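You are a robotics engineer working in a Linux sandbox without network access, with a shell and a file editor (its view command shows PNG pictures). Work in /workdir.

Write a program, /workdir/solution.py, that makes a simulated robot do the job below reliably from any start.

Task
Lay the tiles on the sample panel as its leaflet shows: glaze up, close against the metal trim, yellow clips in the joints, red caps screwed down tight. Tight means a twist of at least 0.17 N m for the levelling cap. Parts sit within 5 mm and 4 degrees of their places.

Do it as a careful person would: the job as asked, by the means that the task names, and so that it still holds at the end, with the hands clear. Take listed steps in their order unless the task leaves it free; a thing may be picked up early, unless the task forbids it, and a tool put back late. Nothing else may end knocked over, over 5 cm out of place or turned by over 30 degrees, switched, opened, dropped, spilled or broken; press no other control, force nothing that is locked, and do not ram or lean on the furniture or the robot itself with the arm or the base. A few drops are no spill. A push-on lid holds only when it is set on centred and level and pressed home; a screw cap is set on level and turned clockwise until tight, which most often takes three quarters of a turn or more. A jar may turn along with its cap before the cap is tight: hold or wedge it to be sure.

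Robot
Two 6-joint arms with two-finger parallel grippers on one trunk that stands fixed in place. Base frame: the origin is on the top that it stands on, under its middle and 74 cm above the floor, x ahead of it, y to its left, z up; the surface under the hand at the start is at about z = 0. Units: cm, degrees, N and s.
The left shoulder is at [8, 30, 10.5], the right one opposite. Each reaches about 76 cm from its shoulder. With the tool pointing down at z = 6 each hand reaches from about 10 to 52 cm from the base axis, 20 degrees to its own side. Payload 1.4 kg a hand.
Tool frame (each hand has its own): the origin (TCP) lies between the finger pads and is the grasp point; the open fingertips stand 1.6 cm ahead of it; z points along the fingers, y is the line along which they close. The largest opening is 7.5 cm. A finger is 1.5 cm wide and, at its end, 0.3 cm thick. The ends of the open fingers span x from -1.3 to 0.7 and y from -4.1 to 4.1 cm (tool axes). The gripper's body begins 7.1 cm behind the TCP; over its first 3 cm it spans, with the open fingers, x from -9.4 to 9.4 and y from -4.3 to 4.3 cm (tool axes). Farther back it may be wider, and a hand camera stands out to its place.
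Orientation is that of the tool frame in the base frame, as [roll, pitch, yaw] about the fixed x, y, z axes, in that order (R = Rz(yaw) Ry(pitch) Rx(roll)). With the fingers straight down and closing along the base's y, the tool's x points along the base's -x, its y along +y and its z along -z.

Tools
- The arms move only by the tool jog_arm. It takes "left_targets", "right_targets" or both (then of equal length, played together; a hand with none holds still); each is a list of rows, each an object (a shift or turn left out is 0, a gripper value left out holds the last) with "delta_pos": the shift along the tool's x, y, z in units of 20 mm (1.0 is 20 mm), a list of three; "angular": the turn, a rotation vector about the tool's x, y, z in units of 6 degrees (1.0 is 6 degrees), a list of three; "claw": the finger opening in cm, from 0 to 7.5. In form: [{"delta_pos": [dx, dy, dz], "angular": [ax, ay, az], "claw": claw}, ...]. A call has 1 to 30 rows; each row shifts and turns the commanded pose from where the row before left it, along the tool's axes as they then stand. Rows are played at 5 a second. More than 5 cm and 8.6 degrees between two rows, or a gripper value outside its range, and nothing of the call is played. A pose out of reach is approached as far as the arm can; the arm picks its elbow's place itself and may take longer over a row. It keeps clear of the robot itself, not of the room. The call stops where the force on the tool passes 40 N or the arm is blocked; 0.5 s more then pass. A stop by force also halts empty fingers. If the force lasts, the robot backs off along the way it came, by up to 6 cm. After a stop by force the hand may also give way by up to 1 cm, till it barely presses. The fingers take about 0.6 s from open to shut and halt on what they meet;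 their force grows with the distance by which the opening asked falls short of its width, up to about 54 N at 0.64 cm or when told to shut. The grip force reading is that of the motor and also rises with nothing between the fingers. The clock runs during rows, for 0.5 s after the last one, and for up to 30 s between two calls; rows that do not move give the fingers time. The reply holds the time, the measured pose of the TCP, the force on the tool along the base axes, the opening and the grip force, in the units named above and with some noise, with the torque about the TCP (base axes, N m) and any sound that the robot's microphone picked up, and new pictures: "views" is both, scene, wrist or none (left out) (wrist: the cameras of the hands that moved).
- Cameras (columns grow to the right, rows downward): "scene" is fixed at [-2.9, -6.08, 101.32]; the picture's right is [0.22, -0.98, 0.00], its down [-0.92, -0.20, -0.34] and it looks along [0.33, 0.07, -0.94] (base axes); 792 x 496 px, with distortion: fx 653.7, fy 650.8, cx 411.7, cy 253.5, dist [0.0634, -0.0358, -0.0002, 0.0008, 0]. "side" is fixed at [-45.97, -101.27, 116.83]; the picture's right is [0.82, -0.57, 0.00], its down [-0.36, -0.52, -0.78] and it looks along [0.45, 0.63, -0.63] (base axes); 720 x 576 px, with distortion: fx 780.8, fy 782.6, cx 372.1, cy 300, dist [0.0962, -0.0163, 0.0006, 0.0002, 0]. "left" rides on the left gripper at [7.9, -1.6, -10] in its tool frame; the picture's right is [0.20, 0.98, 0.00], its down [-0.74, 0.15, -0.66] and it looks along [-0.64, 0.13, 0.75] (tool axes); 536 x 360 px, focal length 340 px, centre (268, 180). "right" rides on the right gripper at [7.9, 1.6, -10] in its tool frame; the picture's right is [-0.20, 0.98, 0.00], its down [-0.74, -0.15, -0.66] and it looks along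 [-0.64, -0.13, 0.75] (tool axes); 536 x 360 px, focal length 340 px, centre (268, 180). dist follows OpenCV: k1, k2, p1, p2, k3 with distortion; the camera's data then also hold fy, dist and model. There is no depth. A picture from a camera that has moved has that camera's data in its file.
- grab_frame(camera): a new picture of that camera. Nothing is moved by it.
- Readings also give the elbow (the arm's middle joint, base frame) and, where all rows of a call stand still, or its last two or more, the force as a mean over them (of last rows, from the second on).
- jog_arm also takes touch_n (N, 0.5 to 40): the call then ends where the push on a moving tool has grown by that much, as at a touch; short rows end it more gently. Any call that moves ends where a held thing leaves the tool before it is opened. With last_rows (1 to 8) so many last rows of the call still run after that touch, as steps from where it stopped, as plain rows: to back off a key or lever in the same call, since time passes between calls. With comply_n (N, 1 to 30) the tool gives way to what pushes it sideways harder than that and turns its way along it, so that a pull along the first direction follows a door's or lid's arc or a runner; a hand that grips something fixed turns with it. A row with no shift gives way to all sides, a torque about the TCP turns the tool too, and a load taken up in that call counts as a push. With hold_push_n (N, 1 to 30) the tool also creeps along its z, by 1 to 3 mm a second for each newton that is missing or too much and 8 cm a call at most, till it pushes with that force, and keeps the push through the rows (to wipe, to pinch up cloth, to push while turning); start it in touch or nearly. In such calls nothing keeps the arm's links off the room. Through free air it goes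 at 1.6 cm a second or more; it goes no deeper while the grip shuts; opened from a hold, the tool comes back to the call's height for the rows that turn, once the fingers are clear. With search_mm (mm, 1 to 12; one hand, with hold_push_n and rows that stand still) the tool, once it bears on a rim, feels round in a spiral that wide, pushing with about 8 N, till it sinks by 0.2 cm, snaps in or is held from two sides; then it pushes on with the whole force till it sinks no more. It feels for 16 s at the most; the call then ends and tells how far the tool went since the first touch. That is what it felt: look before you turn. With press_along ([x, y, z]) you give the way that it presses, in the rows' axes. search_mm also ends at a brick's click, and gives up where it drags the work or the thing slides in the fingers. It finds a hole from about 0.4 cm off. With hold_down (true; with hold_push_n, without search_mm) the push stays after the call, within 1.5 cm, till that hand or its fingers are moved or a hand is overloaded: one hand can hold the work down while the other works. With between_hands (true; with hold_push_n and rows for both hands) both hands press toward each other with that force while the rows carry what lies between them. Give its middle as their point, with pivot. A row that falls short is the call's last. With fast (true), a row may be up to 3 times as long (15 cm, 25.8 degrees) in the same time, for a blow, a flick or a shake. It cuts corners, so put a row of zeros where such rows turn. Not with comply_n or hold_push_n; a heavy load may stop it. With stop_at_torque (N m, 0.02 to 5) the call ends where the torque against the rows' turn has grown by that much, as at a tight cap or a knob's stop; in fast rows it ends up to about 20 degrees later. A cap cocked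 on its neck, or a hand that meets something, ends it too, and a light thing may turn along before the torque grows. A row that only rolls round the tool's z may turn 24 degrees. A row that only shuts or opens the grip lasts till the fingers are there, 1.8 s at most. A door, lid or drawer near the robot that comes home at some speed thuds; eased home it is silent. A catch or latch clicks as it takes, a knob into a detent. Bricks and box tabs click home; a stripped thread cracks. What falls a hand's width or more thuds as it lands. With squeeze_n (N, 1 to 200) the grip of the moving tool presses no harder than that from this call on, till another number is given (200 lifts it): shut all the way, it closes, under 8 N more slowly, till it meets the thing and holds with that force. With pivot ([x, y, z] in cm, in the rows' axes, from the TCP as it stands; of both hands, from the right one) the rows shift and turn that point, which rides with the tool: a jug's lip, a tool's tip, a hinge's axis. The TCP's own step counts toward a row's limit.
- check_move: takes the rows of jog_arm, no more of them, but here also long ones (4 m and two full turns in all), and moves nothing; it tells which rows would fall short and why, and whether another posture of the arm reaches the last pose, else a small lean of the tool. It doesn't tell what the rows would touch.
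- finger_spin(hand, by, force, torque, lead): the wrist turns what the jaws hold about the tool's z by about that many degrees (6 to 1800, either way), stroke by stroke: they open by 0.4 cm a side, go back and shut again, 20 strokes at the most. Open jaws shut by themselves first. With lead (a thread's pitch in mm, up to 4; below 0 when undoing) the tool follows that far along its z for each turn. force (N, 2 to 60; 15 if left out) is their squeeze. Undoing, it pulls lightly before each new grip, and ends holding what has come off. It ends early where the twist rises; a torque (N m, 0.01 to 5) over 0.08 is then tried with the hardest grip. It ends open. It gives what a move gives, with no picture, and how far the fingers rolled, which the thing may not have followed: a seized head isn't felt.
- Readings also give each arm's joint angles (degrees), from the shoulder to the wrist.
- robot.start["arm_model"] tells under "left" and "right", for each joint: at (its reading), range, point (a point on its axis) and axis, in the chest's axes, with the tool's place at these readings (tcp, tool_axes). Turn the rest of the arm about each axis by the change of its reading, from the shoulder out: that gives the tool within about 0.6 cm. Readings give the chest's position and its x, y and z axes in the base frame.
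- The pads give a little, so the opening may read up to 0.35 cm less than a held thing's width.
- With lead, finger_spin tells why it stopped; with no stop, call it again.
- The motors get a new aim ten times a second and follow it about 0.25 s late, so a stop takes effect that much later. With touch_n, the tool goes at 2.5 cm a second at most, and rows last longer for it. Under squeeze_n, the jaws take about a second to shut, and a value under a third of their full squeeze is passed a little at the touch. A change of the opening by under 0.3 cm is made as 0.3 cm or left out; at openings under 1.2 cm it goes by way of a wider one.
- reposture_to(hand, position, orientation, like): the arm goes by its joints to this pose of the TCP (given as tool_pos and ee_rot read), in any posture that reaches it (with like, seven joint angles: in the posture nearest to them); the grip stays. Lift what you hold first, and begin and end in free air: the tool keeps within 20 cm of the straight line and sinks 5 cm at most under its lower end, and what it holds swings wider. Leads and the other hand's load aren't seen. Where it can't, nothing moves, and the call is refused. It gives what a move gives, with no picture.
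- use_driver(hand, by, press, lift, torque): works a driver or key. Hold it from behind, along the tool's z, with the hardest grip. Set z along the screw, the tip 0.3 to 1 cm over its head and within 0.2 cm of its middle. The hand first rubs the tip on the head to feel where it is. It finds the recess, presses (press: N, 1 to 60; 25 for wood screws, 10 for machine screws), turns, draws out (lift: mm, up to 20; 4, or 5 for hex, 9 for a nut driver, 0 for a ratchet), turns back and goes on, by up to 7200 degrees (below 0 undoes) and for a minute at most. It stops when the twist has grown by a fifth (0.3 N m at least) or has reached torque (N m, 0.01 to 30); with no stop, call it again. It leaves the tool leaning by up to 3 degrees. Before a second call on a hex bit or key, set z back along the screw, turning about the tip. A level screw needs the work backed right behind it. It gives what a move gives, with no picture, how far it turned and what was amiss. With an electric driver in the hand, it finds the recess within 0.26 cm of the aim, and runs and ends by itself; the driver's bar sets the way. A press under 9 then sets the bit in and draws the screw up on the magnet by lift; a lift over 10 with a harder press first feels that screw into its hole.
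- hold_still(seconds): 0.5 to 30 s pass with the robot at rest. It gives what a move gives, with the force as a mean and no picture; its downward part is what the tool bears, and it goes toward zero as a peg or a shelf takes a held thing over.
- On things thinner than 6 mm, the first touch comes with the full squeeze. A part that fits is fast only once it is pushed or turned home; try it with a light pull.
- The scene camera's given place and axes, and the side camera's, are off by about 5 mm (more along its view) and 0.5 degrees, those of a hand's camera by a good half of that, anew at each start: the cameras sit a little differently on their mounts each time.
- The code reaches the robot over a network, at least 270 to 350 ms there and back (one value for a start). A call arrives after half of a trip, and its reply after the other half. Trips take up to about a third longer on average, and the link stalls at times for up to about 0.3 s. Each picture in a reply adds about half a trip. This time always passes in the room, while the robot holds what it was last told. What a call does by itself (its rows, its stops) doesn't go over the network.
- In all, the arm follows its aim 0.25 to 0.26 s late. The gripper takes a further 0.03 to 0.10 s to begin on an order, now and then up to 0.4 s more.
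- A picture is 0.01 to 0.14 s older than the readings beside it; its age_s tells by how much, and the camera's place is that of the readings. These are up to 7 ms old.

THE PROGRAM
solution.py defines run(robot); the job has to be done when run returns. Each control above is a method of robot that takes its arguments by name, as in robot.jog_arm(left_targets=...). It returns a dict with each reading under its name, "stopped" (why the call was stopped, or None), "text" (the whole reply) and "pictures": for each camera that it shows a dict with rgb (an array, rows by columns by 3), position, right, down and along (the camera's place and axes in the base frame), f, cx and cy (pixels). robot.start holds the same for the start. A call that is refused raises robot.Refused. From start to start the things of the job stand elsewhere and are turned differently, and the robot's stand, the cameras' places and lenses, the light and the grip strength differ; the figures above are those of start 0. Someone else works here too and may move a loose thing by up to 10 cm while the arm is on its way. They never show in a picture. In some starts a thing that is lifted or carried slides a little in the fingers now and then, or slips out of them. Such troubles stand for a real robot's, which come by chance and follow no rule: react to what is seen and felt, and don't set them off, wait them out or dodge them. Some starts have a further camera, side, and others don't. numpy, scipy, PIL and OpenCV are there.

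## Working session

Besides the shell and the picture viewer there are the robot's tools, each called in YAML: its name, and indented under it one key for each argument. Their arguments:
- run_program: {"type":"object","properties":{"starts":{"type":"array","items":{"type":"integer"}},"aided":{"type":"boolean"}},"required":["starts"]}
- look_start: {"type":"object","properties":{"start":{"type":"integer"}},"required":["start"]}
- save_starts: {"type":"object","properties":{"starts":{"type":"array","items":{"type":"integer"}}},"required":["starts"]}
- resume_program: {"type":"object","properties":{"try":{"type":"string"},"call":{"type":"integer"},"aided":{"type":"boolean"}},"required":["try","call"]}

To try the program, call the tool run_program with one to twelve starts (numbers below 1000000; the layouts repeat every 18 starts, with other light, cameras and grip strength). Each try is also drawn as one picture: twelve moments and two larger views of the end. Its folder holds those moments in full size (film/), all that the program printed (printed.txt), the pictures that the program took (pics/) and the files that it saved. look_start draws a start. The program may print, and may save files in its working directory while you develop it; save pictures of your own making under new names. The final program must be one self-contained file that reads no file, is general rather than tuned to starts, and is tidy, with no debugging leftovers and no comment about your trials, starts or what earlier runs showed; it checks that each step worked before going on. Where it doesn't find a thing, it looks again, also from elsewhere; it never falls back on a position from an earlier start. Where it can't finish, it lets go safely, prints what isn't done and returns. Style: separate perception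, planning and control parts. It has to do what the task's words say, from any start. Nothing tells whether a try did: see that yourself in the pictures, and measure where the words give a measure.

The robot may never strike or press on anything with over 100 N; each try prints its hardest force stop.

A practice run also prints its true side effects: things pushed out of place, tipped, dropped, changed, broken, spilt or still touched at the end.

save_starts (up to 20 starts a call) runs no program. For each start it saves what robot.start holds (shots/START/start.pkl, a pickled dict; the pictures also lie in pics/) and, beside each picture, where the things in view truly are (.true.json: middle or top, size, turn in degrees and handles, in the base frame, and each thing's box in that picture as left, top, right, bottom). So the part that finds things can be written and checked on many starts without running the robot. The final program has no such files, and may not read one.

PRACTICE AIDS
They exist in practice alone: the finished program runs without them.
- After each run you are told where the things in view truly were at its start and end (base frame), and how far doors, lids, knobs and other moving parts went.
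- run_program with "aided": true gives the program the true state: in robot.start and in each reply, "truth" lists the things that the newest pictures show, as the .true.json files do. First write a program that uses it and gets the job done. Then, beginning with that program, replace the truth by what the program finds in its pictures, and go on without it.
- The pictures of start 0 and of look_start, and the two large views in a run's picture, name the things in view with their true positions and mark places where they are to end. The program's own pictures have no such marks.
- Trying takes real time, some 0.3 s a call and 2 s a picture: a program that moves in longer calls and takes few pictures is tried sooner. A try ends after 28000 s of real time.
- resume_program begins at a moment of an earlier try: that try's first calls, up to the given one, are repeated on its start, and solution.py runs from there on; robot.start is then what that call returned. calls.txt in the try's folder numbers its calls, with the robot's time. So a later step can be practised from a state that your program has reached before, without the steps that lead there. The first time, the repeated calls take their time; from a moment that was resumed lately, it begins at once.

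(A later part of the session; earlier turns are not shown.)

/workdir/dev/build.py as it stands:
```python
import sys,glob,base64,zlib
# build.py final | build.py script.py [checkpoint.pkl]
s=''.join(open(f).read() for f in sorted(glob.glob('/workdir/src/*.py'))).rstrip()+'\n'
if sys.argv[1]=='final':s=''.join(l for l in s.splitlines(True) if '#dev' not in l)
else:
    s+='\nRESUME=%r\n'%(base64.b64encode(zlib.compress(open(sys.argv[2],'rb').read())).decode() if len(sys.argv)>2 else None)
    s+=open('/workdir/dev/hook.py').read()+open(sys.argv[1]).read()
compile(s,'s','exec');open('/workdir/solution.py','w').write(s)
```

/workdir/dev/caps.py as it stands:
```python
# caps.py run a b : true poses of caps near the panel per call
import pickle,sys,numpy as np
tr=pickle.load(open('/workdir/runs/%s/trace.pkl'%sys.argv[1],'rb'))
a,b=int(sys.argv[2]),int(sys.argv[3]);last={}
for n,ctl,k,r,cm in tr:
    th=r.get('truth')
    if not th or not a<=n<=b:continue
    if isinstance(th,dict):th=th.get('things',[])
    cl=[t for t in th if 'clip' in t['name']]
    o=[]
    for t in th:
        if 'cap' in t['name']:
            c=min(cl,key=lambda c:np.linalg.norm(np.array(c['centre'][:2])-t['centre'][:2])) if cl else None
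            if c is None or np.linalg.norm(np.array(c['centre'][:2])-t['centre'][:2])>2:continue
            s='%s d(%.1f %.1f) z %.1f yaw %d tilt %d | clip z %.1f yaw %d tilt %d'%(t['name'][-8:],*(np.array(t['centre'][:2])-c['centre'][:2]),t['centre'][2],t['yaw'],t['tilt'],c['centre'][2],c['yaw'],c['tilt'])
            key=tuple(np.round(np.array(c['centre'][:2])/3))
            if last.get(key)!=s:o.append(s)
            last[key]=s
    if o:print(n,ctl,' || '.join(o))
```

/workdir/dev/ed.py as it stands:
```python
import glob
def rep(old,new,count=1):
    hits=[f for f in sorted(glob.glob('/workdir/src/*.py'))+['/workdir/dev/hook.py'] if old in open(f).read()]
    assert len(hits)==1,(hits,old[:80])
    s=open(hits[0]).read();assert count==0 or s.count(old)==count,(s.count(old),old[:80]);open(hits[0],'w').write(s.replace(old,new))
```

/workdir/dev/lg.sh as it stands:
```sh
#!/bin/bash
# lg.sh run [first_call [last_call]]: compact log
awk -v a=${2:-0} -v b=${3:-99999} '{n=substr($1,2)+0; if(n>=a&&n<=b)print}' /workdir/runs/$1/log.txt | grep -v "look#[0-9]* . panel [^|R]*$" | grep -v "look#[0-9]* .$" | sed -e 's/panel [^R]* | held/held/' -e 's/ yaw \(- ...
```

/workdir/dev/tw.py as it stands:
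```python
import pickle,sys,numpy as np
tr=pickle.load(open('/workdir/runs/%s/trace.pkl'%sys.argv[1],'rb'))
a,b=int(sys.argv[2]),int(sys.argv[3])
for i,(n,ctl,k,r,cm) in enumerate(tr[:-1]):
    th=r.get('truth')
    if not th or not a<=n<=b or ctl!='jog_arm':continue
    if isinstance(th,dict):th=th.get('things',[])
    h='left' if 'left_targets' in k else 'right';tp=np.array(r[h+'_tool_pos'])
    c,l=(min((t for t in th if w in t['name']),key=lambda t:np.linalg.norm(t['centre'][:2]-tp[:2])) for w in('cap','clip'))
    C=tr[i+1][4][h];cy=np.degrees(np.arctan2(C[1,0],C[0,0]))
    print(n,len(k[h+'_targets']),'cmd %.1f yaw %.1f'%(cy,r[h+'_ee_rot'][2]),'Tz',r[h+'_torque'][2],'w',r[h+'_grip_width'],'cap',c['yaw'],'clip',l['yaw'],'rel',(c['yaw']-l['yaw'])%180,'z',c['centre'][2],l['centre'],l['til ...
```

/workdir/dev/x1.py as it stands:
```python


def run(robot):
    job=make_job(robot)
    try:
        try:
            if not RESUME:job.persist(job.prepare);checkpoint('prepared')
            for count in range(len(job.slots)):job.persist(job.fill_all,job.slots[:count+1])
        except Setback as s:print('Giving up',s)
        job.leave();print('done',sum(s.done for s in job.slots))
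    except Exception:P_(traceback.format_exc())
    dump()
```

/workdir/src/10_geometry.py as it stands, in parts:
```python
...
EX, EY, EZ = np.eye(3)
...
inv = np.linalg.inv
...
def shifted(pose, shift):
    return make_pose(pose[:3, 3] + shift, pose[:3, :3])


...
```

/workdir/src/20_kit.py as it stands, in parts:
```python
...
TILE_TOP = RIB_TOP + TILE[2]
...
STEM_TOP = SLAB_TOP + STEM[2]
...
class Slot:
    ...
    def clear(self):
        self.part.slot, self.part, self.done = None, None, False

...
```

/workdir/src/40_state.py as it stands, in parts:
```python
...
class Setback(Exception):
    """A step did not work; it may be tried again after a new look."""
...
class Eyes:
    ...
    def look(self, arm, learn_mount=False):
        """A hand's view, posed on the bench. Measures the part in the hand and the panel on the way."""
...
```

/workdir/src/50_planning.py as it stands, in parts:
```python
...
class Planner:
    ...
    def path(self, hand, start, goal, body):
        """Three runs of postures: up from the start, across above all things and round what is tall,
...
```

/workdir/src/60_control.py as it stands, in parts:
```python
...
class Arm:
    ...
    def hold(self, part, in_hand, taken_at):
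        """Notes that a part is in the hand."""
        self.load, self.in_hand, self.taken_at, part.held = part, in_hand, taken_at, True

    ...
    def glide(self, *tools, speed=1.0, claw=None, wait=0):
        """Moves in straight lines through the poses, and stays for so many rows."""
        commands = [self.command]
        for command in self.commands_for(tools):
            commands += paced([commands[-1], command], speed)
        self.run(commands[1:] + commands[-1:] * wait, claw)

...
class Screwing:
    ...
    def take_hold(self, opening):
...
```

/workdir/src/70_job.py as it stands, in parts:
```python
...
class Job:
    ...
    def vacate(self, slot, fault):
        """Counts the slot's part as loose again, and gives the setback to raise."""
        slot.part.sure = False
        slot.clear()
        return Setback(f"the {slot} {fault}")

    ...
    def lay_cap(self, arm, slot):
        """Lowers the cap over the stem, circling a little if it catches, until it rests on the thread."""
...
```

```bash
cd /workdir && W=170 dev/lg.sh 027_start33; python dev/caps.py 027_start33 594 622 | cut -c1-110;  python dev/tw.py 027_start33 668 680; python dev/hist.py 027_start33 | tail -1
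```

```text
[572 1235] locate cap sd [0.02 0.05 0.06] 89/116 d [0.27 -0.06] est-true [-0.01 -0.06 0.25] true [-10.2 -25.9 5.8] -70 ERR [0.27 -0.06 0.22] 0.1
[598 1319] PRINT Setback: a pose is out of the left arm's reach.
[598 1319] relax lag [-0.24 0.15 -0.12 0.04 0.14 -0.21] F [0.0, -0.6, 0.1] load at [-10.21 -25.96 4.33]
[601 1322] look#1 l held 72/77 d [-0.07 -0.04 -0.25 0.2 0.78 -0.02] est-true [-0.03 -0.01 0.11] true [-9.9 -26.1 8.4] 109
[604 1333] relax lag [-0.17 -0.07 -0.68 0.11 0.72 -0.09] F [0.0, 0.4, 4.5] load at [-24.95 -20. 1.09]
[607 1338] put aside cap [22.84 4.33 1.12] tilt 0
[609 1344] scan ca?(23,4,0.9)
[611 1350] detect cap [23. 4.35 0.9] tilt 0 est-true [0.08 0.02 -0.] true [-24.7 -19.9 2.4] -12
[611 1350] take cap left [23. 4.35 0.9] lean 12 w 2.5
[613 1353] measure cap True 89/106 d [-0.03 0.01 0.01 0. 0.03 -0.18] est-true [0.05 0.03 0.01] true [-24.7 -19.9 2.4] -12 tilt 0
[618 1360] look#4 l held 74/78 d [-0.08 0.01 -0.2 0.09 0.76 -0.01] est-true [-0.05 -0. 0.05] true [-24.7 -19.8 3.4] yaw -12 tilt 1
[620 1365] look#5 l panel 41/55 REJ corr [-0.02 -0.03 0.07 -0.13 0.06 -0.06] | held 74/78 d [-0.02 -0. 0.01 0.07 0.11 -0.] est-true [0.15 0.02 0.02] true [-10.7 -26. 9.8]
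[626 1375] relax lag [0.01 0.03 -0.07 -0.26 -0.33 0.24] F [0.6, -0.3, 3.0] load at [-10.3 -25.91 5.18]
[630 1384] locate cap sd [0.02 0.04 0.05] 100/120 d [-0.13 -0.06] est-true [0.02 -0.02 0.24] true [-10.5 -26. 6.7] 6 ERR [0. -0.12 1.11] -39.7
[663 1486] STOP stopped in row 4 (left hand): the torque grew by the amount asked; the commanded pose is now the measured one
[673 1504] relax lag [0.7 -0.04 -0.77 0.69 -1.05 2.5] F [-2.2, 2.0, 1.2] load at [-10.52 -26.01 4.52]
[674 1505] strain from 40 to 21 turned 1127 peak 0.38
[676 1507] locate cap sd [0.04 0.03 0.05] 87/123 d [-0.02 0.11] est-true [-0. 0.09 0.07] true [-10.5 -26. 5.8] -15 ERR [-0.02 -0.01 0.04] -39.7
[677 1509] == checkpoint cap of row 2, right
[677 1509] relax lag [0.05 -0.12 0.17 -0. -0. -0.1] F [-2.3, 2.0, -2.0] load at [-10.62 -25.82 6.31]
[681 1519] PRINT done 14
594 jog_arm ling cap d(0.0 0.0) z 5.8 yaw -96 tilt 0 | clip z 5.1 yaw 87 tilt 0 || ling cap d(0.0 0.0) z 5.8 y
595 jog_arm ling cap d(0.3 0.0) z 5.8 yaw 109 tilt 1 | clip z 5.1 yaw -90 tilt 1
596 jog_arm ling cap d(0.2 0.0) z 5.8 yaw 108 tilt 0 | clip z 5.1 yaw -90 tilt 0
598 jog_arm ling cap d(0.3 0.0) z 5.8 yaw 108 tilt 1 | clip z 5.1 yaw -88 tilt 1
599 jog_arm ling cap d(0.3 0.0) z 6.0 yaw 108 tilt 1 | clip z 5.1 yaw -88 tilt 1
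600 jog_arm ling cap d(0.5 -0.1) z 8.4 yaw 109 tilt 0 | clip z 5.1 yaw -89 tilt 0
619 jog_arm ling cap d(-0.3 0.0) z 9.8 yaw 7 tilt 1 | clip z 5.1 yaw -89 tilt 0
621 jog_arm ling cap d(-0.2 0.0) z 8.7 yaw 7 tilt 1 | clip z 5.1 yaw -89 tilt 0
622 jog_arm ling cap d(-0.2 0.1) z 8.9 yaw 7 tilt 1 | clip z 5.1 yaw -89 tilt 0
668 4 cmd -153.2 yaw -151.1 Tz 0.31 w 2.57 cap -13.0 clip -94.0 rel 81.0 z 5.8 [36.7, -1.1, 5.1] 0
669 4 cmd -156.2 yaw -154.2 Tz 0.31 w 2.55 cap -14.0 clip -94.0 rel 80.0 z 5.8 [36.7, -1.1, 5.1] 0
670 4 cmd -159.2 yaw -157.3 Tz 0.24 w 2.55 cap -14.0 clip -94.0 rel 80.0 z 5.8 [36.7, -1.1, 5.1] 0
671 4 cmd -162.2 yaw -159.6 Tz 0.32 w 2.55 cap -16.0 clip -94.0 rel 78.0 z 5.8 [36.7, -1.1, 5.1] 0
672 4 cmd -165.2 yaw -162.2 Tz 0.38 w 2.52 cap -17.0 clip -94.0 rel 77.0 z 5.8 [36.7, -1.1, 5.1] 0
673 5 cmd -157.2 yaw -159.7 Tz -0.2 w 2.52 cap -15.0 clip -92.0 rel 77.0 z 5.8 [36.7, -1.2, 5.1] 0
674 3 cmd -159.7 yaw -159.7 Tz -0.07 w 2.52 cap -15.0 clip -92.0 rel 77.0 z 5.8 [36.7, -1.2, 5.1] 0
675 1 cmd -159.7 yaw -159.8 Tz 0.0 w 4.34 cap -15.0 clip -92.0 rel 77.0 z 5.8 [36.7, -1.2, 5.1] 0
677 5 cmd -159.8 yaw -159.7 Tz 0.02 w 4.34 cap -15.0 clip -92.0 rel 77.0 z 5.8 [36.7, -1.2, 5.1] 0
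678 1 cmd -159.7 yaw -159.7 Tz -0.03 w 4.34 cap -15.0 clip -92.0 rel 77.0 z 5.8 [36.7, -1.2, 5.1] 0
679 1 cmd -159.7 yaw -159.5 Tz 0.0 w 5.12 cap -15.0 clip -92.0 rel 77.0 z 5.8 [36.7, -1.2, 5.1] 0
680 5 cmd -159.4 yaw -159.4 Tz 0.01 w 5.12 cap -15.0 clip -92.0 rel 77.0 z 5.8 [36.7, -1.2, 5.1] 0
END T1L(0.1 0 0) T1R(-0.1 0.2 1) T2L(0.1 0 1) T2R(0 0.2 3) T3L(0 0 0) T3R(0 0.1 1) c1L(0.1 0 -2) c1R(-0.1 0 -1) c2L(0.2 0 -3) c2R(0.1 -0.1 -2)
```

```bash
cd /workdir && python - <<'E'
import sys
sys.path.insert(0,'/workdir/dev')
from ed import rep
rep('''                if level < TILE_TOP + 0.45 and not strained:
                    self.set_on_again(screw, slot)
                raise Setback(f"the {slot} does not become tight")
''','''                if level > TILE_TOP + 0.45 or strained:
                    raise Setback(f"the {slot} does not become tight")
                screw.take_hold(self.AROUND_CAP)
                arm.hold(slot.part, inv(arm.tool) @ slot.part.pose, arm.tool)
                raise self.vacate(slot, "has missed the thread and is taken off")
''')
rep('''

    def set_on_again(self, screw, slot):
        """Lifts a cap that has slipped past the thread and turns freely, and lays it anew."""
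        arm, part = screw.arm, slot.part
        screw.take_hold(self.AROUND_CAP)
        slot.clear()
        arm.hold(part, inv(arm.tool) @ part.pose, arm.tool)
        arm.glide(shifted(arm.tool, (STEM_TOP - TILE_TOP + 0.9) * EZ), speed=0.35)
        self.eyes.look(arm)
        self.lay_cap(arm, slot)
''','''
''')
E
for s in 19 29 32; do echo == $s; grep "checkpoint" runs/026_start$s/log.txt | sed 's/\[\([0-9]*\) [0-9]*\] == checkpoint/\1/; s/ of row//' | tr '\n' ';'; echo; python dev/hist.py 026_start$s 190 700 | grep -o "^[0-9]*\|T2R([^)]*)\|T1R([^)]*)" | tr '\n' ' ' | sed 's/\([0-9]\+ \)*\([0-9]\+\) T/\n\2 T/g' | grep T | cut -c1-40 | tr '\n' '|'; echo; done
```

```text
== 19
16 prepared;51 green tile 1, left;85 white tile 1, right;116 clip 1, left;140 clip 1, right;176 white tile 2, left;211 green tile 2, right;236 clip 2, left;259 clip 2, right;295 green tile 3, left;333 white tile 3, right;401 cap 1, left;467 cap 1, right;533 cap 2, left;597 cap 2, right;
191 T2R(-0.9 0.1 0 tilt2) |192 T2R(-0.9 0.1 0 tilt1) |193 T2R(-1.0 0.2 0 tilt1) |195 T2R(-1.0 0.2 0) |200 T2R(-0.4 0.2 0) |201 T2R(-0.2 0.2 0) |206 T2R(0.1 0.2 0) |256 T2R(0.2 0.2 0) |328 T2R(0.2 0.2 1) |388 T1R(0.1 0.1 0) T2R(0.2 0.1 1) |392 T2R(0.2 0.2 1) |394 T2R(0.2 0.1 1) |396 T1R(0.1 0 0) |416 T2R(0.1 0.1 1) |423 T2R(0.1 0.2 1) |442 T2R(0.1 0.2 2) |453 T2R(0.1 0.3 1) |458 T1R(0 0 0) T2R(0 0.3 1) |461 T1R(-0.1 0 0) |463 T1R(0 0 0) |523 T2R(0 0.2 1) |577 T2R(0 0.2 2) |580 T2R(0 0.3 1) |581 T2R(0 0.2 2) |586 T2R(0 0.2 1) |593 T2R(0 0.2 2) |594 T1R(0 0 0) T2R(0 0.2 2) |
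== 29
16 prepared;48 green tile 1, left;113 white tile 1, right;144 clip 1, left;168 clip 1, right;206 white tile 2, left;243 green tile 2, right;268 clip 2, left;290 clip 2, right;322 green tile 3, left;356 white tile 3, right;435 cap 1, left;504 cap 1, right;566 cap 2, left;632 cap 2, right;
216 T2R(-1.1 -1.0 0) |218 T2R(-1.1 -1.4 0) |219 T2R(-1.0 -1.5 0) |220 T2R(-1.1 -1.3 0) |221 T2R(-1.3 0.2 0) |222 T2R(-1.3 0.3 0) |223 T2R(-1.1 0.1 0) |224 T2R(-1.2 0.1 0) |231 T2R(-0.4 0.1 -1) |232 T2R(-0.2 0.1 -1) |237 T2R(0 0.2 0) |238 T2R(0.1 0.2 0) |287 T2R(0.2 0.2 1) |405 T1R(0.1 0 0) |448 T2R(0 0.2 2) |479 T2R(0.1 0.2 2) |487 T1R(0.1 -0.1 0) |488 T2R(0.1 0.2 1) |489 T2R(0 0.2 1) |490 T2R(-0.1 0.2 1) T1R(0 -0.1 0) |493 T2R(-0.1 0.3 1) |494 T2R(-0.1 0.3 0) |495 T2R(0 0.2 1) |618 T2R(0 0.2 2) T1R(0 0 0) |619 T2R(0 0.2 1) T1R(0 -0.1 0) |628 T2R(0 0.2 2) T1R(0 -0.1 0) T2R(0 0.2|
== 32
16 prepared;47 green tile 1, left;113 white tile 1, right;145 clip 1, left;170 clip 1, right;208 white tile 2, left;244 green tile 2, right;267 clip 2, left;291 clip 2, right;322 green tile 3, left;358 white tile 3, right;427 cap 1, left;492 cap 1, right;551 cap 2, left;615 cap 2, right;
220 T2R(-1.1 -1.3 0) |221 T2R(-1.3 0.3 0) |222 T2R(-1.2 0.3 0 tilt1) |223 T2R(-1.0 0.1 0 tilt1) |224 T2R(-1.0 0.2 0) |232 T2R(-0.5 0.2 0) |233 T2R(-0.1 0.3 0) |238 T2R(0 0.3 0) |239 T2R(0.1 0.3 1) |288 T2R(0.2 0.3 1) |415 T2R(0.1 0.3 1) T1R(0 0.2 0) |416 T2R(0.2 0.2 1) T1R(0.1 0.2 0) |419 T2R(0.1 0.2 1) T1R(0 0.2 0) |422 T2R(0.1 0.1 1) T1R(0 0.1 0) |423 T2R(0.1 0.2 1) T1R(0 0.2 0) |443 T2R(0.1 0.3 1) |455 T2R(0.1 0.3 2) |456 T2R(0 0.2 2) T1R(0 0.1 0) |481 T2R(-0.1 0.2 1) T1R(-0.1 0 -1) |483 T2R(-0.1 0.2 1 tilt1) T1R(-0.1 0 -1 |488 T2R(0 0.2 2) T1R(0 0 0) |580 T2R(0.1 0.2 2) |602 T2R(0 0.2 2) T1R(0 0.1 0) |603 T2R(0.1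 0.2 2) T1R(0 0 0) |606 T2R(0.1 0.1 2) |611 T2R(0.1 0.2 2) T1R(0 0.1 0) |612 T2R(0 0.2 2) T1R(0 0.1 1) T1R(0 0.1 |
```

```bash
cd /workdir && python dev/build.py dev/x1.py
```

```text
(no output)
```

run_program:
  starts: [35,36,38,40,41,42,43,47,48,49,50,52]
  aided: true

```text
start 35: the program ran to its end; ended at 1459 s after 670 calls; force stops 0; side effects: none; picture: runs/028_start35/film.png
truly, at the start (base frame, cm): tile sample panel middle [38.5, 9.5, 2.7], turned -90.0 degrees; green brick tile middle [46.0, 37.0, 2.2], turned -90.0 degrees; white brick tile middle [46.0, -18.0, 2.2], turned -90.0 degrees; white brick tile middle [37.8, -18.0, 2.2], turned -90.0 degrees; green brick tile middle [37.8, 37.0, 2.2], turned -90.0 degrees; green brick tile middle [29.6, 37.0, 2.2], turned -90.0 degrees; white brick tile middle [29.6, -18.0, 2.2], turned -90.0 degrees; levelling clip middle [23.0, 33.5, 2.9], turned -90.0 degrees; levelling clip middle [15.7, 15.0, 2.0], turned 161.0 degrees; levelling clip middle [25.3, 21.8, 2.9], turned 28.0 degrees; levelling clip middle [22.9, 12.0, 2.9], turned -179.0 degrees; levelling cap middle [15.7, 6.5, 1.5], turned 111.0 degrees; levelling cap middle [23.0, -1.5, 2.4], turned -90.0 degrees; levelling cap middle [23.0, -8.5, 2.4], turned -90.0 degrees; levelling cap middle [20.5, -17.0, 2.4], turned -162.0 degrees; tile sample kit board middle [34.5, 9.5, 0.9], turned -90.0 degrees
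truly, at the end (base frame, cm): tile sample panel middle [38.8, 9.7, 2.7], turned -90.0 degrees; green brick tile middle [39.5, 2.2, 3.9], turned 93.0 degrees; white brick tile middle [34.1, 1.9, 3.9], turned -89.0 degrees; white brick tile middle [44.8, 2.3, 3.9], turned -89.0 degrees; green brick tile middle [34.1, 17.3, 3.9], turned 91.0 degrees; green brick tile middle [44.7, 17.4, 3.9], turned 91.0 degrees; white brick tile middle [39.5, 17.3, 3.9], turned -88.0 degrees; levelling clip middle [37.0, 14.3, 5.1], turned 88.0 degrees; levelling clip middle [36.9, -1.0, 5.1], turned -92.0 degrees; levelling clip middle [42.1, 5.1, 5.1], turned -91.0 degrees; levelling clip middle [42.1, 20.4, 5.1], turned 88.0 degrees; levelling cap middle [37.0, 14.3, 5.8], turned 121.0 degrees; levelling cap middle [42.1, 20.4, 5.8], turned -124.0 degrees; levelling cap middle [42.1, 5.1, 5.8], turned -75.0 degrees; levelling cap middle [36.9, -1.0, 5.8], turned 75.0 degrees; brown mailer right inner wall middle [10.3, 80.9, 0.2], turned to 0.0 degrees (shut 90.0, open 0.0)
truly, parts that move: brown mailer right inner wall turns from 90 (shut) to 0 (open) degrees: 0 at the start, 0 to 0 on the way, 0 at the end
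[670 1458] PRINT done 14

start 36: the program ran to its end; ended at 1430 s after 644 calls; force stops 0; side effects: none; picture: runs/028_start36/film.png
truly, at the start (base frame, cm): tile sample panel middle [38.5, 9.5, 2.7], turned -90.0 degrees; green brick tile middle [46.0, 37.0, 2.2], turned -90.0 degrees; white brick tile middle [46.0, -18.0, 2.2], turned -90.0 degrees; white brick tile middle [37.8, -18.0, 2.2], turned -90.0 degrees; green brick tile middle [37.8, 37.0, 2.2], turned -90.0 degrees; green brick tile middle [29.6, 37.0, 2.2], turned -90.0 degrees; white brick tile middle [29.6, -18.0, 2.2], turned -90.0 degrees; levelling clip middle [19.6, 35.0, 2.9], turned 61.0 degrees; levelling clip middle [23.0, 27.5, 2.9], turned -90.0 degrees; levelling clip middle [24.2, 22.5, 2.9], turned -28.0 degrees; levelling clip middle [17.9, 17.9, 2.5], turned 113.0 degrees; levelling cap middle [18.3, 5.3, 2.1], turned -112.0 degrees; levelling cap middle [18.7, -2.3, 2.2], turned -138.0 degrees; levelling cap middle [23.0, -8.5, 2.4], turned -90.0 degrees; levelling cap middle [11.9, -15.2, 1.5], turned 164.0 degrees; tile sample kit board middle [34.5, 9.5, 0.9], turned -90.0 degrees
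truly, at the end (base frame, cm): tile sample panel middle [38.6, 9.5, 2.7], turned -90.0 degrees; green brick tile middle [39.2, 2.0, 3.9], turned 93.0 degrees; white brick tile middle [44.5, 2.1, 3.9], turned -89.0 degrees; white brick tile middle [33.9, 1.9, 3.9], turned -89.0 degrees; green brick tile middle [34.0, 17.2, 3.9], turned 90.0 degrees; green brick tile middle [44.6, 17.2, 3.9], turned 90.0 degrees; white brick tile middle [39.4, 17.2, 3.9], turned -88.0 degrees; levelling clip middle [41.8, 4.9, 5.1], turned -91.0 degrees; levelling clip middle [36.5, -1.2, 5.1], turned -92.0 degrees; levelling clip middle [41.9, 20.2, 5.1], turned -92.0 degrees; levelling clip middle [36.7, 14.2, 5.1], turned 87.0 degrees; levelling cap middle [41.8, 4.9, 5.8], turned -96.0 degrees; levelling cap middle [41.9, 20.2, 5.8], turned -161.0 degrees; levelling cap middle [36.7, 14.2, 5.8], turned -47.0 degrees; levelling cap middle [36.5, -1.2, 5.8], turned -167.0 degrees; wax tin middle [23.0, 73.5, 1.0], turned -90.0 degrees
[644 1430] PRINT done 14

start 38: the program ran to its end; ended at 1389 s after 644 calls; force stops 0; side effects: none; picture: runs/028_start38/film.png
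truly, at the start (base frame, cm): tile sample panel middle [38.5, 9.5, 2.7], turned -90.0 degrees; green brick tile middle [46.0, 37.0, 2.2], turned -90.0 degrees; white brick tile middle [46.0, -18.0, 2.2], turned -90.0 degrees; white brick tile middle [37.8, -18.0, 2.2], turned -90.0 degrees; green brick tile middle [37.8, 37.0, 2.2], turned -90.0 degrees; green brick tile middle [29.6, 37.0, 2.2], turned -90.0 degrees; white brick tile middle [29.6, -18.0, 2.2], turned -90.0 degrees; levelling clip middle [17.4, 32.1, 2.4], turned -74.0 degrees; levelling clip middle [17.1, 26.1, 2.4], turned -42.0 degrees; levelling clip middle [23.0, 21.5, 2.9], turned -90.0 degrees; levelling clip middle [15.3, 15.8, 0.9], turned 166.0 degrees; levelling cap middle [18.7, 4.6, 2.2], turned -8.0 degrees; levelling cap middle [9.1, -0.6, 1.5], turned -15.0 degrees; levelling cap middle [20.0, -13.5, 2.4], turned -135.0 degrees; levelling cap middle [23.1, -22.3, 2.4], turned 25.0 degrees; tile sample kit board middle [34.5, 9.5, 0.9], turned -90.0 degrees
truly, at the end (base frame, cm): tile sample panel middle [38.6, 9.5, 2.7], turned -90.0 degrees; green brick tile middle [39.4, 2.0, 3.9], turned 92.0 degrees; white brick tile middle [44.6, 1.9, 3.9], turned -90.0 degrees; white brick tile middle [34.0, 2.0, 3.9], turned -90.0 degrees; green brick tile middle [34.0, 17.2, 3.9], turned 91.0 degrees; green brick tile middle [44.6, 17.2, 3.9], turned 90.0 degrees; white brick tile middle [39.4, 17.1, 3.9], turned -88.0 degrees; levelling clip middle [36.7, 14.2, 5.1], turned -93.0 degrees; levelling clip middle [41.9, 20.2, 5.1], turned 88.0 degrees; levelling clip middle [42.0, 4.9, 5.1], turned -92.0 degrees; levelling clip middle [36.7, -1.1, 5.1], turned -93.0 degrees; levelling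 cap middle [41.9, 20.2, 5.8], turned -25.0 degrees; levelling cap middle [36.7, 14.2, 5.8], turned 24.0 degrees; levelling cap middle [42.0, 4.9, 5.8], turned -120.0 degrees; levelling cap middle [36.7, -1.1, 5.8], turned -18.0 degrees; wax tin middle [23.0, 73.5, 1.0], turned -90.0 degrees
[644 1389] PRINT done 14

start 40: the program ran to its end; ended at 1305 s after 607 calls; force stops 0; side effects: none; picture: runs/028_start40/film.png
truly, at the start (base frame, cm): tile sample panel middle [38.5, 9.5, 2.7], turned -90.0 degrees; green brick tile middle [46.0, 37.0, 2.2], turned -90.0 degrees; white brick tile middle [46.0, -18.0, 2.2], turned -90.0 degrees; white brick tile middle [37.8, -18.0, 2.2], turned -90.0 degrees; green brick tile middle [37.8, 37.0, 2.2], turned -90.0 degrees; green brick tile middle [29.6, 37.0, 2.2], turned -90.0 degrees; white brick tile middle [29.6, -18.0, 2.2], turned -90.0 degrees; levelling clip middle [22.0, 37.3, 2.9], turned -85.0 degrees; levelling clip middle [18.1, 24.9, 2.6], turned -119.0 degrees; levelling clip middle [13.2, 16.4, 2.0], turned 173.0 degrees; levelling clip middle [23.0, 15.5, 2.9], turned -90.0 degrees; levelling cap middle [18.7, 3.9, 2.2], turned 112.0 degrees; levelling cap middle [8.3, 6.2, 1.5], turned 72.0 degrees; levelling cap middle [15.1, -4.9, 1.5], turned -100.0 degrees; levelling cap middle [7.6, -9.3, 1.5], turned -78.0 degrees; tile sample kit board middle [34.5, 9.5, 0.9], turned -90.0 degrees
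truly, at the end (base frame, cm): tile sample panel middle [38.6, 9.5, 2.7], turned -90.0 degrees; green brick tile middle [39.3, 2.0, 3.9], turned 92.0 degrees; white brick tile middle [44.6, 1.8, 3.9], turned -90.0 degrees; white brick tile middle [33.9, 1.8, 3.9], turned -91.0 degrees; green brick tile middle [44.6, 17.2, 3.9], turned 90.0 degrees; green brick tile middle [34.0, 17.2, 3.9], turned 91.0 degrees; white brick tile middle [39.4, 17.1, 3.9], turned -88.0 degrees; levelling clip middle [36.7, 14.2, 5.1], turned 88.0 degrees; levelling clip middle [36.7, -1.2, 5.1], turned -93.0 degrees; levelling clip middle [41.9, 20.2, 5.1], turned 88.0 degrees; levelling clip middle [42.0, 4.9, 5.1], turned -92.0 degrees; levelling cap middle [41.9, 20.2, 5.8], turned 98.0 degrees; levelling cap middle [42.0, 4.9, 5.8], turned 90.0 degrees; levelling cap middle [36.7, 14.2, 5.8], turned -84.0 degrees; levelling cap middle [36.7, -1.2, 5.8], turned -151.0 degrees; wax tin middle [23.0, 73.5, 1.0], turned -90.0 degrees
[607 1305] PRINT done 14

start 41: the program ran to its end; ended at 1340 s after 627 calls; force stops 0; side effects: none; picture: runs/028_start41/film.png
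truly, at the start (base frame, cm): tile sample panel middle [38.5, 9.5, 2.7], turned -90.0 degrees; green brick tile middle [46.0, 37.0, 2.2], turned -90.0 degrees; white brick tile middle [46.0, -18.0, 2.2], turned -90.0 degrees; white brick tile middle [37.8, -18.0, 2.2], turned -90.0 degrees; green brick tile middle [37.8, 37.0, 2.2], turned -90.0 degrees; green brick tile middle [29.6, 37.0, 2.2], turned -90.0 degrees; white brick tile middle [29.6, -18.0, 2.2], turned -90.0 degrees; levelling clip middle [21.8, 37.2, 2.9], turned -19.0 degrees; levelling clip middle [17.3, 30.0, 2.4], turned 121.0 degrees; levelling clip middle [17.0, 22.1, 2.3], turned -35.0 degrees; levelling clip middle [19.9, 15.7, 2.9], turned -55.0 degrees; levelling cap middle [10.8, 8.6, 1.5], turned -11.0 degrees; levelling cap middle [11.9, -3.1, 1.5], turned -44.0 degrees; levelling cap middle [20.0, -14.1, 2.4], turned 39.0 degrees; levelling cap middle [23.0, -21.0, 2.4], turned -13.0 degrees; tile sample kit board middle [34.5, 9.5, 0.9], turned -90.0 degrees
truly, at the end (base frame, cm): tile sample panel middle [38.6, 9.5, 2.7], turned -90.0 degrees; green brick tile middle [39.4, 2.0, 3.9], turned 92.0 degrees; white brick tile middle [44.6, 2.0, 3.9], turned -90.0 degrees; white brick tile middle [33.8, 2.1, 3.9], turned -91.0 degrees; green brick tile middle [44.5, 17.2, 3.9], turned 91.0 degrees; green brick tile middle [34.0, 17.2, 3.9], turned 91.0 degrees; white brick tile middle [39.3, 17.1, 3.9], turned -88.0 degrees; levelling clip middle [36.7, -1.1, 5.1], turned -93.0 degrees; levelling clip middle [41.9, 20.2, 5.1], turned 88.0 degrees; levelling clip middle [36.7, 14.2, 5.1], turned -93.0 degrees; levelling clip middle [41.9, 4.9, 5.1], turned -92.0 degrees; levelling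 cap middle [41.9, 20.2, 5.8], turned -59.0 degrees; levelling cap middle [36.7, 14.2, 5.8], turned -132.0 degrees; levelling cap middle [41.9, 4.9, 5.8], turned 58.0 degrees; levelling cap middle [36.7, -1.1, 5.8], turned -15.0 degrees; yellow carton middle [26.5, 81.5, 0.9], turned -84.0 degrees
[627 1340] PRINT done 14

start 42: the program ran to its end; ended at 889 s after 412 calls; force stops 0; side effects: none; picture: runs/028_start42/film.png
truly, at the start (base frame, cm): tile sample panel middle [38.5, 4.5, 2.7], turned -90.0 degrees; green brick tile middle [46.0, 32.0, 2.2], turned -90.0 degrees; white brick tile middle [46.0, -23.0, 2.2], turned -90.0 degrees; white brick tile middle [37.8, -23.0, 2.2], turned -90.0 degrees; green brick tile middle [37.8, 32.0, 2.2], turned -90.0 degrees; green brick tile middle [29.6, 32.0, 2.2], turned -90.0 degrees; white brick tile middle [29.6, -23.0, 2.2], turned -90.0 degrees; levelling clip middle [17.6, 33.9, 2.5], turned -38.0 degrees; levelling clip middle [20.6, 28.9, 2.9], turned 79.0 degrees; levelling clip middle [20.4, 15.4, 2.9], turned -173.0 degrees; levelling clip middle [12.8, 9.9, 2.0], turned -179.0 degrees; levelling cap middle [23.0, 0.5, 2.4], turned -90.0 degrees; levelling cap middle [11.0, -0.9, 1.5], turned 111.0 degrees; levelling cap middle [18.0, -12.3, 2.0], turned -90.0 degrees; levelling cap middle [20.5, -23.1, 2.4], turned -122.0 degrees; tile sample kit board middle [34.5, 4.5, 0.9], turned -90.0 degrees
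truly, at the end (base frame, cm): tile sample panel middle [38.6, 4.5, 2.7], turned -90.0 degrees; green brick tile middle [46.0, 32.0, 2.2], turned -90.0 degrees; white brick tile middle [46.0, -23.0, 2.2], turned -90.0 degrees; white brick tile middle [37.0, 5.4, 3.9], turned -56.0 degrees; green brick tile middle [37.8, 32.0, 2.2], turned -90.0 degrees; green brick tile middle [39.9, 9.8, 4.4], turned 130.0 degrees; white brick tile middle [29.6, -23.0, 2.2], turned -90.0 degrees; levelling clip middle [17.6, 33.9, 2.5], turned -37.0 degrees; levelling clip middle [22.3, 14.8, 2.9], turned 120.0 degrees; levelling clip middle [23.8, 7.4, 2.9], turned 150.0 degrees; levelling clip middle [39.8, 16.4, 5.9], turned 97.0 degrees; levelling cap middle [23.0, 0.5, 2.4], turned -90.0 degrees; levelling cap middle [11.0, -0.9, 1.5], turned 111.0 degrees; levelling cap middle [18.0, -12.3, 2.0], turned -90.0 degrees; levelling cap middle [20.5, -23.1, 2.4], turned -123.0 degrees; wax tin middle [23.0, 68.5, 1.0], turned -90.0 degrees
[412 889] PRINT done 2

start 43: the program ran to its end; ended at 1431 s after 679 calls; force stops 0; side effects: none; picture: runs/028_start43/film.png
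truly, at the start (base frame, cm): tile sample panel middle [38.5, 9.5, 2.7], turned -90.0 degrees; green brick tile middle [46.0, 37.0, 2.2], turned -90.0 degrees; white brick tile middle [46.0, -18.0, 2.2], turned -90.0 degrees; white brick tile middle [37.8, -18.0, 2.2], turned -90.0 degrees; green brick tile middle [37.8, 37.0, 2.2], turned -90.0 degrees; green brick tile middle [29.6, 37.0, 2.2], turned -90.0 degrees; white brick tile middle [29.6, -18.0, 2.2], turned -90.0 degrees; levelling clip middle [18.6, 32.4, 2.7], turned 128.0 degrees; levelling clip middle [23.0, 27.5, 2.9], turned -90.0 degrees; levelling clip middle [21.9, 20.7, 2.9], turned -123.0 degrees; levelling clip middle [24.5, 12.3, 2.9], turned -96.0 degrees; levelling cap middle [23.1, 2.3, 2.4], turned 73.0 degrees; levelling cap middle [12.4, -2.0, 1.5], turned -56.0 degrees; levelling cap middle [11.9, -11.5, 1.5], turned -15.0 degrees; levelling cap middle [23.4, -19.3, 2.4], turned 18.0 degrees; tile sample kit board middle [34.5, 9.5, 0.9], turned -90.0 degrees
truly, at the end (base frame, cm): tile sample panel middle [38.6, 9.5, 2.7], turned -90.0 degrees; green brick tile middle [39.3, 2.0, 3.9], turned 93.0 degrees; white brick tile middle [44.6, 2.0, 3.9], turned -90.0 degrees; white brick tile middle [33.9, 2.0, 3.9], turned -90.0 degrees; green brick tile middle [34.0, 17.2, 3.9], turned 91.0 degrees; green brick tile middle [44.6, 17.2, 3.9], turned 91.0 degrees; white brick tile middle [39.3, 17.2, 3.9], turned -88.0 degrees; levelling clip middle [36.7, 14.2, 5.1], turned 87.0 degrees; levelling clip middle [41.8, 20.2, 5.1], turned -92.0 degrees; levelling clip middle [41.8, 4.9, 5.1], turned 88.0 degrees; levelling clip middle [36.8, -1.1, 5.1], turned -92.0 degrees; levelling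 cap middle [36.7, 14.2, 5.8], turned 151.0 degrees; levelling cap middle [41.8, 20.2, 5.8], turned -103.0 degrees; levelling cap middle [41.8, 4.9, 5.8], turned 2.0 degrees; levelling cap middle [36.8, -1.1, 5.8], turned 5.0 degrees; brown mailer right inner wall middle [10.3, 80.9, 0.2], turned to 0.0 degrees (shut 90.0, open 0.0)
truly, parts that move: brown mailer right inner wall turns from 90 (shut) to 0 (open) degrees: 0 at the start, 0 to 0 on the way, 0 at the end
[679 1430] PRINT done 14

start 47: the program ran to its end; ended at 1292 s after 614 calls; force stops 0; side effects: none; picture: runs/028_start47/film.png
truly, at the start (base frame, cm): tile sample panel middle [38.5, 9.5, 2.7], turned -90.0 degrees; green brick tile middle [46.0, 37.0, 2.2], turned -90.0 degrees; white brick tile middle [46.0, -18.0, 2.2], turned -90.0 degrees; white brick tile middle [37.8, -18.0, 2.2], turned -90.0 degrees; green brick tile middle [37.8, 37.0, 2.2], turned -90.0 degrees; green brick tile middle [29.6, 37.0, 2.2], turned -90.0 degrees; white brick tile middle [29.6, -18.0, 2.2], turned -90.0 degrees; levelling clip middle [23.2, 27.9, 2.9], turned -4.0 degrees; levelling clip middle [9.3, 13.7, 2.0], turned 147.0 degrees; levelling clip middle [23.0, 21.5, 2.9], turned -90.0 degrees; levelling clip middle [15.8, 14.3, 2.0], turned -57.0 degrees; levelling cap middle [11.8, 4.3, 1.5], turned -145.0 degrees; levelling cap middle [25.1, -2.3, 2.4], turned -177.0 degrees; levelling cap middle [9.8, -3.0, 1.5], turned -18.0 degrees; levelling cap middle [18.2, -19.4, 2.0], turned -93.0 degrees; tile sample kit board middle [34.5, 9.5, 0.9], turned -90.0 degrees
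truly, at the end (base frame, cm): tile sample panel middle [38.6, 9.5, 2.7], turned -90.0 degrees; green brick tile middle [39.3, 2.1, 3.9], turned 92.0 degrees; white brick tile middle [44.6, 2.1, 3.9], turned -90.0 degrees; white brick tile middle [34.0, 1.9, 3.9], turned -90.0 degrees; green brick tile middle [33.9, 17.2, 3.9], turned 91.0 degrees; green brick tile middle [44.6, 17.2, 3.9], turned -90.0 degrees; white brick tile middle [39.4, 17.2, 3.9], turned -88.0 degrees; levelling clip middle [41.9, 20.2, 5.1], turned -92.0 degrees; levelling clip middle [36.7, -1.1, 5.1], turned 87.0 degrees; levelling clip middle [36.8, 14.2, 5.1], turned -93.0 degrees; levelling clip middle [41.9, 4.9, 5.1], turned -92.0 degrees; levelling cap middle [36.8, 14.2, 5.8], turned 144.0 degrees; levelling cap middle [41.9, 20.2, 5.8], turned -165.0 degrees; levelling cap middle [41.9, 4.9, 5.8], turned -1.0 degrees; levelling cap middle [36.7, -1.1, 5.8], turned -174.0 degrees; wax tin middle [23.0, 73.5, 1.0], turned -90.0 degrees
[614 1292] PRINT done 14

start 48: the program ran to its end; ended at 1379 s after 640 calls; force stops 0; side effects: none; picture: runs/028_start48/film.png
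truly, at the start (base frame, cm): tile sample panel middle [38.5, 9.5, 2.7], turned -90.0 degrees; green brick tile middle [46.0, 37.0, 2.2], turned -90.0 degrees; white brick tile middle [46.0, -18.0, 2.2], turned -90.0 degrees; white brick tile middle [37.8, -18.0, 2.2], turned -90.0 degrees; green brick tile middle [37.8, 37.0, 2.2], turned -90.0 degrees; green brick tile middle [29.6, 37.0, 2.2], turned -90.0 degrees; white brick tile middle [29.6, -18.0, 2.2], turned -90.0 degrees; levelling clip middle [18.0, 32.0, 2.5], turned -68.0 degrees; levelling clip middle [18.3, 26.6, 2.6], turned -57.0 degrees; levelling clip middle [25.2, 24.6, 2.9], turned 89.0 degrees; levelling clip middle [24.2, 12.5, 2.9], turned -146.0 degrees; levelling cap middle [14.5, 10.1, 1.5], turned 85.0 degrees; levelling cap middle [23.0, -1.5, 2.4], turned -90.0 degrees; levelling cap middle [13.6, 0.4, 1.5], turned -73.0 degrees; levelling cap middle [19.8, -18.1, 2.4], turned -127.0 degrees; tile sample kit board middle [34.5, 9.5, 0.9], turned -90.0 degrees
truly, at the end (base frame, cm): tile sample panel middle [38.6, 9.5, 2.7], turned -90.0 degrees; green brick tile middle [33.8, 17.2, 3.9], turned 90.0 degrees; white brick tile middle [44.5, 2.1, 3.9], turned -89.0 degrees; white brick tile middle [33.9, 2.0, 3.9], turned -89.0 degrees; green brick tile middle [39.2, 2.1, 3.9], turned 93.0 degrees; green brick tile middle [44.6, 17.2, 3.9], turned 90.0 degrees; white brick tile middle [39.2, 17.2, 3.9], turned -89.0 degrees; levelling clip middle [36.6, -1.1, 5.1], turned 87.0 degrees; levelling clip middle [36.6, 14.2, 5.1], turned -93.0 degrees; levelling clip middle [41.9, 20.2, 5.1], turned 88.0 degrees; levelling clip middle [41.8, 4.9, 5.1], turned 88.0 degrees; levelling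 cap middle [36.6, 14.2, 5.8], turned 98.0 degrees; levelling cap middle [41.9, 20.2, 5.8], turned -112.0 degrees; levelling cap middle [41.8, 4.9, 5.8], turned -53.0 degrees; levelling cap middle [36.6, -1.1, 5.8], turned 166.0 degrees; wax tin middle [23.0, 73.5, 1.0], turned -90.0 degrees
[640 1379] PRINT done 14

start 49: the program ran to its end; ended at 1333 s after 621 calls; force stops 0; side effects: none; picture: runs/028_start49/film.png
truly, at the start (base frame, cm): tile sample panel middle [38.5, 19.5, 2.7], turned -90.0 degrees; green brick tile middle [46.0, 47.0, 2.2], turned -90.0 degrees; white brick tile middle [46.0, -8.0, 2.2], turned -90.0 degrees; white brick tile middle [37.8, -8.0, 2.2], turned -90.0 degrees; green brick tile middle [37.8, 47.0, 2.2], turned -90.0 degrees; green brick tile middle [29.6, 47.0, 2.2], turned -90.0 degrees; white brick tile middle [29.6, -8.0, 2.2], turned -90.0 degrees; levelling clip middle [21.7, 47.8, 2.9], turned 6.0 degrees; levelling clip middle [23.0, 42.1, 2.9], turned 43.0 degrees; levelling clip middle [23.0, 36.0, 2.9], turned 176.0 degrees; levelling clip middle [25.3, 25.8, 2.9], turned -18.0 degrees; levelling cap middle [23.0, 17.6, 2.4], turned 151.0 degrees; levelling cap middle [20.0, 9.0, 2.4], turned 171.0 degrees; levelling cap middle [13.9, 4.9, 1.5], turned 118.0 degrees; levelling cap middle [8.0, -6.6, 1.5], turned 152.0 degrees; wax tin middle [23.0, 83.5, 1.0], turned -90.0 degrees
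truly, at the end (base frame, cm): tile sample panel middle [38.6, 19.5, 2.7], turned -90.0 degrees; green brick tile middle [33.8, 27.1, 3.9], turned 91.0 degrees; white brick tile middle [33.8, 11.9, 3.9], turned -89.0 degrees; white brick tile middle [39.2, 27.2, 3.9], turned 92.0 degrees; green brick tile middle [39.1, 12.1, 3.9], turned 94.0 degrees; green brick tile middle [44.6, 27.2, 3.9], turned 91.0 degrees; white brick tile middle [44.5, 12.2, 3.9], turned -89.0 degrees; levelling clip middle [36.7, 8.8, 5.1], turned -92.0 degrees; levelling clip middle [41.9, 30.2, 5.1], turned -92.0 degrees; levelling clip middle [36.6, 24.2, 5.1], turned 88.0 degrees; levelling clip middle [41.8, 14.9, 5.1], turned -91.0 degrees; levelling cap middle [41.8, 14.9, 5.8], turned -122.0 degrees; levelling cap middle [41.9, 30.2, 5.8], turned -175.0 degrees; levelling cap middle [36.6, 24.2, 5.8], turned 140.0 degrees; levelling cap middle [36.7, 8.8, 5.8], turned 34.0 degrees; wax tin middle [23.0, 83.5, 1.0], turned -90.0 degrees
[621 1332] PRINT done 14

start 50: the program ran to its end; ended at 1529 s after 707 calls; force stops 0; side effects: none; picture: runs/028_start50/film.png
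truly, at the start (base frame, cm): tile sample panel middle [38.7, 12.0, 2.7], turned -90.0 degrees; green brick tile middle [46.1, 39.5, 2.2], turned -90.0 degrees; white brick tile middle [46.3, -15.5, 2.2], turned -90.0 degrees; white brick tile middle [38.1, -15.5, 2.2], turned -90.0 degrees; green brick tile middle [37.9, 39.5, 2.2], turned -90.0 degrees; green brick tile middle [29.7, 39.5, 2.2], turned -90.0 degrees; white brick tile middle [29.9, -15.5, 2.2], turned -90.0 degrees; levelling clip middle [18.6, 39.8, 2.6], turned -135.0 degrees; levelling clip middle [22.6, 27.1, 2.9], turned 127.0 degrees; levelling clip middle [13.3, 19.0, 2.0], turned -156.0 degrees; levelling clip middle [19.8, 16.1, 2.9], turned -149.0 degrees; levelling cap middle [24.2, 6.0, 2.4], turned 121.0 degrees; levelling cap middle [8.2, 6.0, 1.5], turned -31.0 degrees; levelling cap middle [23.3, -6.0, 2.4], turned -90.0 degrees; levelling cap middle [22.5, -20.8, 2.4], turned -55.0 degrees; tile sample kit board middle [34.7, 12.0, 0.9], turned -90.0 degrees
truly, at the end (base frame, cm): tile sample panel middle [38.8, 12.1, 2.7], turned -90.0 degrees; green brick tile middle [39.4, 4.6, 3.9], turned 93.0 degrees; white brick tile middle [34.1, 4.6, 3.9], turned -89.0 degrees; white brick tile middle [44.7, 4.7, 3.9], turned -89.0 degrees; green brick tile middle [44.7, 19.7, 3.9], turned 91.0 degrees; green brick tile middle [34.1, 19.7, 3.9], turned 91.0 degrees; white brick tile middle [39.5, 19.7, 3.9], turned -88.0 degrees; levelling clip middle [36.9, 1.4, 5.1], turned 87.0 degrees; levelling clip middle [42.0, 22.7, 5.1], turned 88.0 degrees; levelling clip middle [36.8, 16.7, 5.1], turned 87.0 degrees; levelling clip middle [42.0, 7.5, 5.1], turned 89.0 degrees; levelling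 cap middle [42.0, 22.7, 5.8], turned 162.0 degrees; levelling cap middle [36.8, 16.7, 5.8], turned -37.0 degrees; levelling cap middle [42.0, 7.5, 5.8], turned -86.0 degrees; levelling cap middle [36.9, 1.4, 5.8], turned -92.0 degrees; wax tin middle [23.0, 73.5, 1.0], turned -90.0 degrees
[707 1529] PRINT done 14

start 52: the program ran to its end; ended at 1463 s after 653 calls; force stops 0; side effects: none; picture: runs/028_start52/film.png
truly, at the start (base frame, cm): tile sample panel middle [38.5, 9.5, 2.7], turned -90.0 degrees; green brick tile middle [46.0, 37.0, 2.2], turned -90.0 degrees; white brick tile middle [46.0, -18.0, 2.2], turned -90.0 degrees; white brick tile middle [37.8, -18.0, 2.2], turned -90.0 degrees; green brick tile middle [37.8, 37.0, 2.2], turned -90.0 degrees; green brick tile middle [29.6, 37.0, 2.2], turned -90.0 degrees; white brick tile middle [29.6, -18.0, 2.2], turned -90.0 degrees; levelling clip middle [23.0, 33.5, 2.9], turned -90.0 degrees; levelling clip middle [17.7, 27.5, 2.5], turned -47.0 degrees; levelling clip middle [13.0, 15.5, 2.0], turned 174.0 degrees; levelling clip middle [21.0, 12.3, 2.9], turned -127.0 degrees; levelling cap middle [14.9, -0.1, 1.5], turned 176.0 degrees; levelling cap middle [24.4, -0.3, 2.4], turned 8.0 degrees; levelling cap middle [11.5, 5.9, 1.5], turned 0.0 degrees; levelling cap middle [11.7, -6.2, 1.5], turned 111.0 degrees; tile sample kit board middle [34.5, 9.5, 0.9], turned -90.0 degrees
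truly, at the end (base frame, cm): tile sample panel middle [38.9, 9.8, 2.7], turned -89.0 degrees; green brick tile middle [39.8, 2.3, 3.9], turned 92.0 degrees; white brick tile middle [45.0, 2.3, 3.9], turned -89.0 degrees; white brick tile middle [34.5, 2.1, 3.9], turned -89.0 degrees; green brick tile middle [34.2, 17.3, 3.9], turned 92.0 degrees; green brick tile middle [44.8, 17.5, 3.9], turned 91.0 degrees; white brick tile middle [39.5, 17.4, 3.9], turned -87.0 degrees; levelling clip middle [42.1, 20.5, 5.1], turned 88.0 degrees; levelling clip middle [37.0, 14.4, 5.1], turned -92.0 degrees; levelling clip middle [42.3, 5.2, 5.1], turned 89.0 degrees; levelling clip middle [37.2, -0.9, 5.1], turned -92.0 degrees; levelling cap middle [37.2, -0.9, 5.8], turned 123.0 degrees; levelling cap middle [37.0, 14.4, 5.8], turned -35.0 degrees; levelling cap middle [42.1, 20.5, 5.8], turned -45.0 degrees; levelling cap middle [42.3, 5.2, 5.8], turned 128.0 degrees; wax tin middle [23.0, 73.5, 1.0], turned -90.0 degrees
[653 1463] PRINT done 14
```

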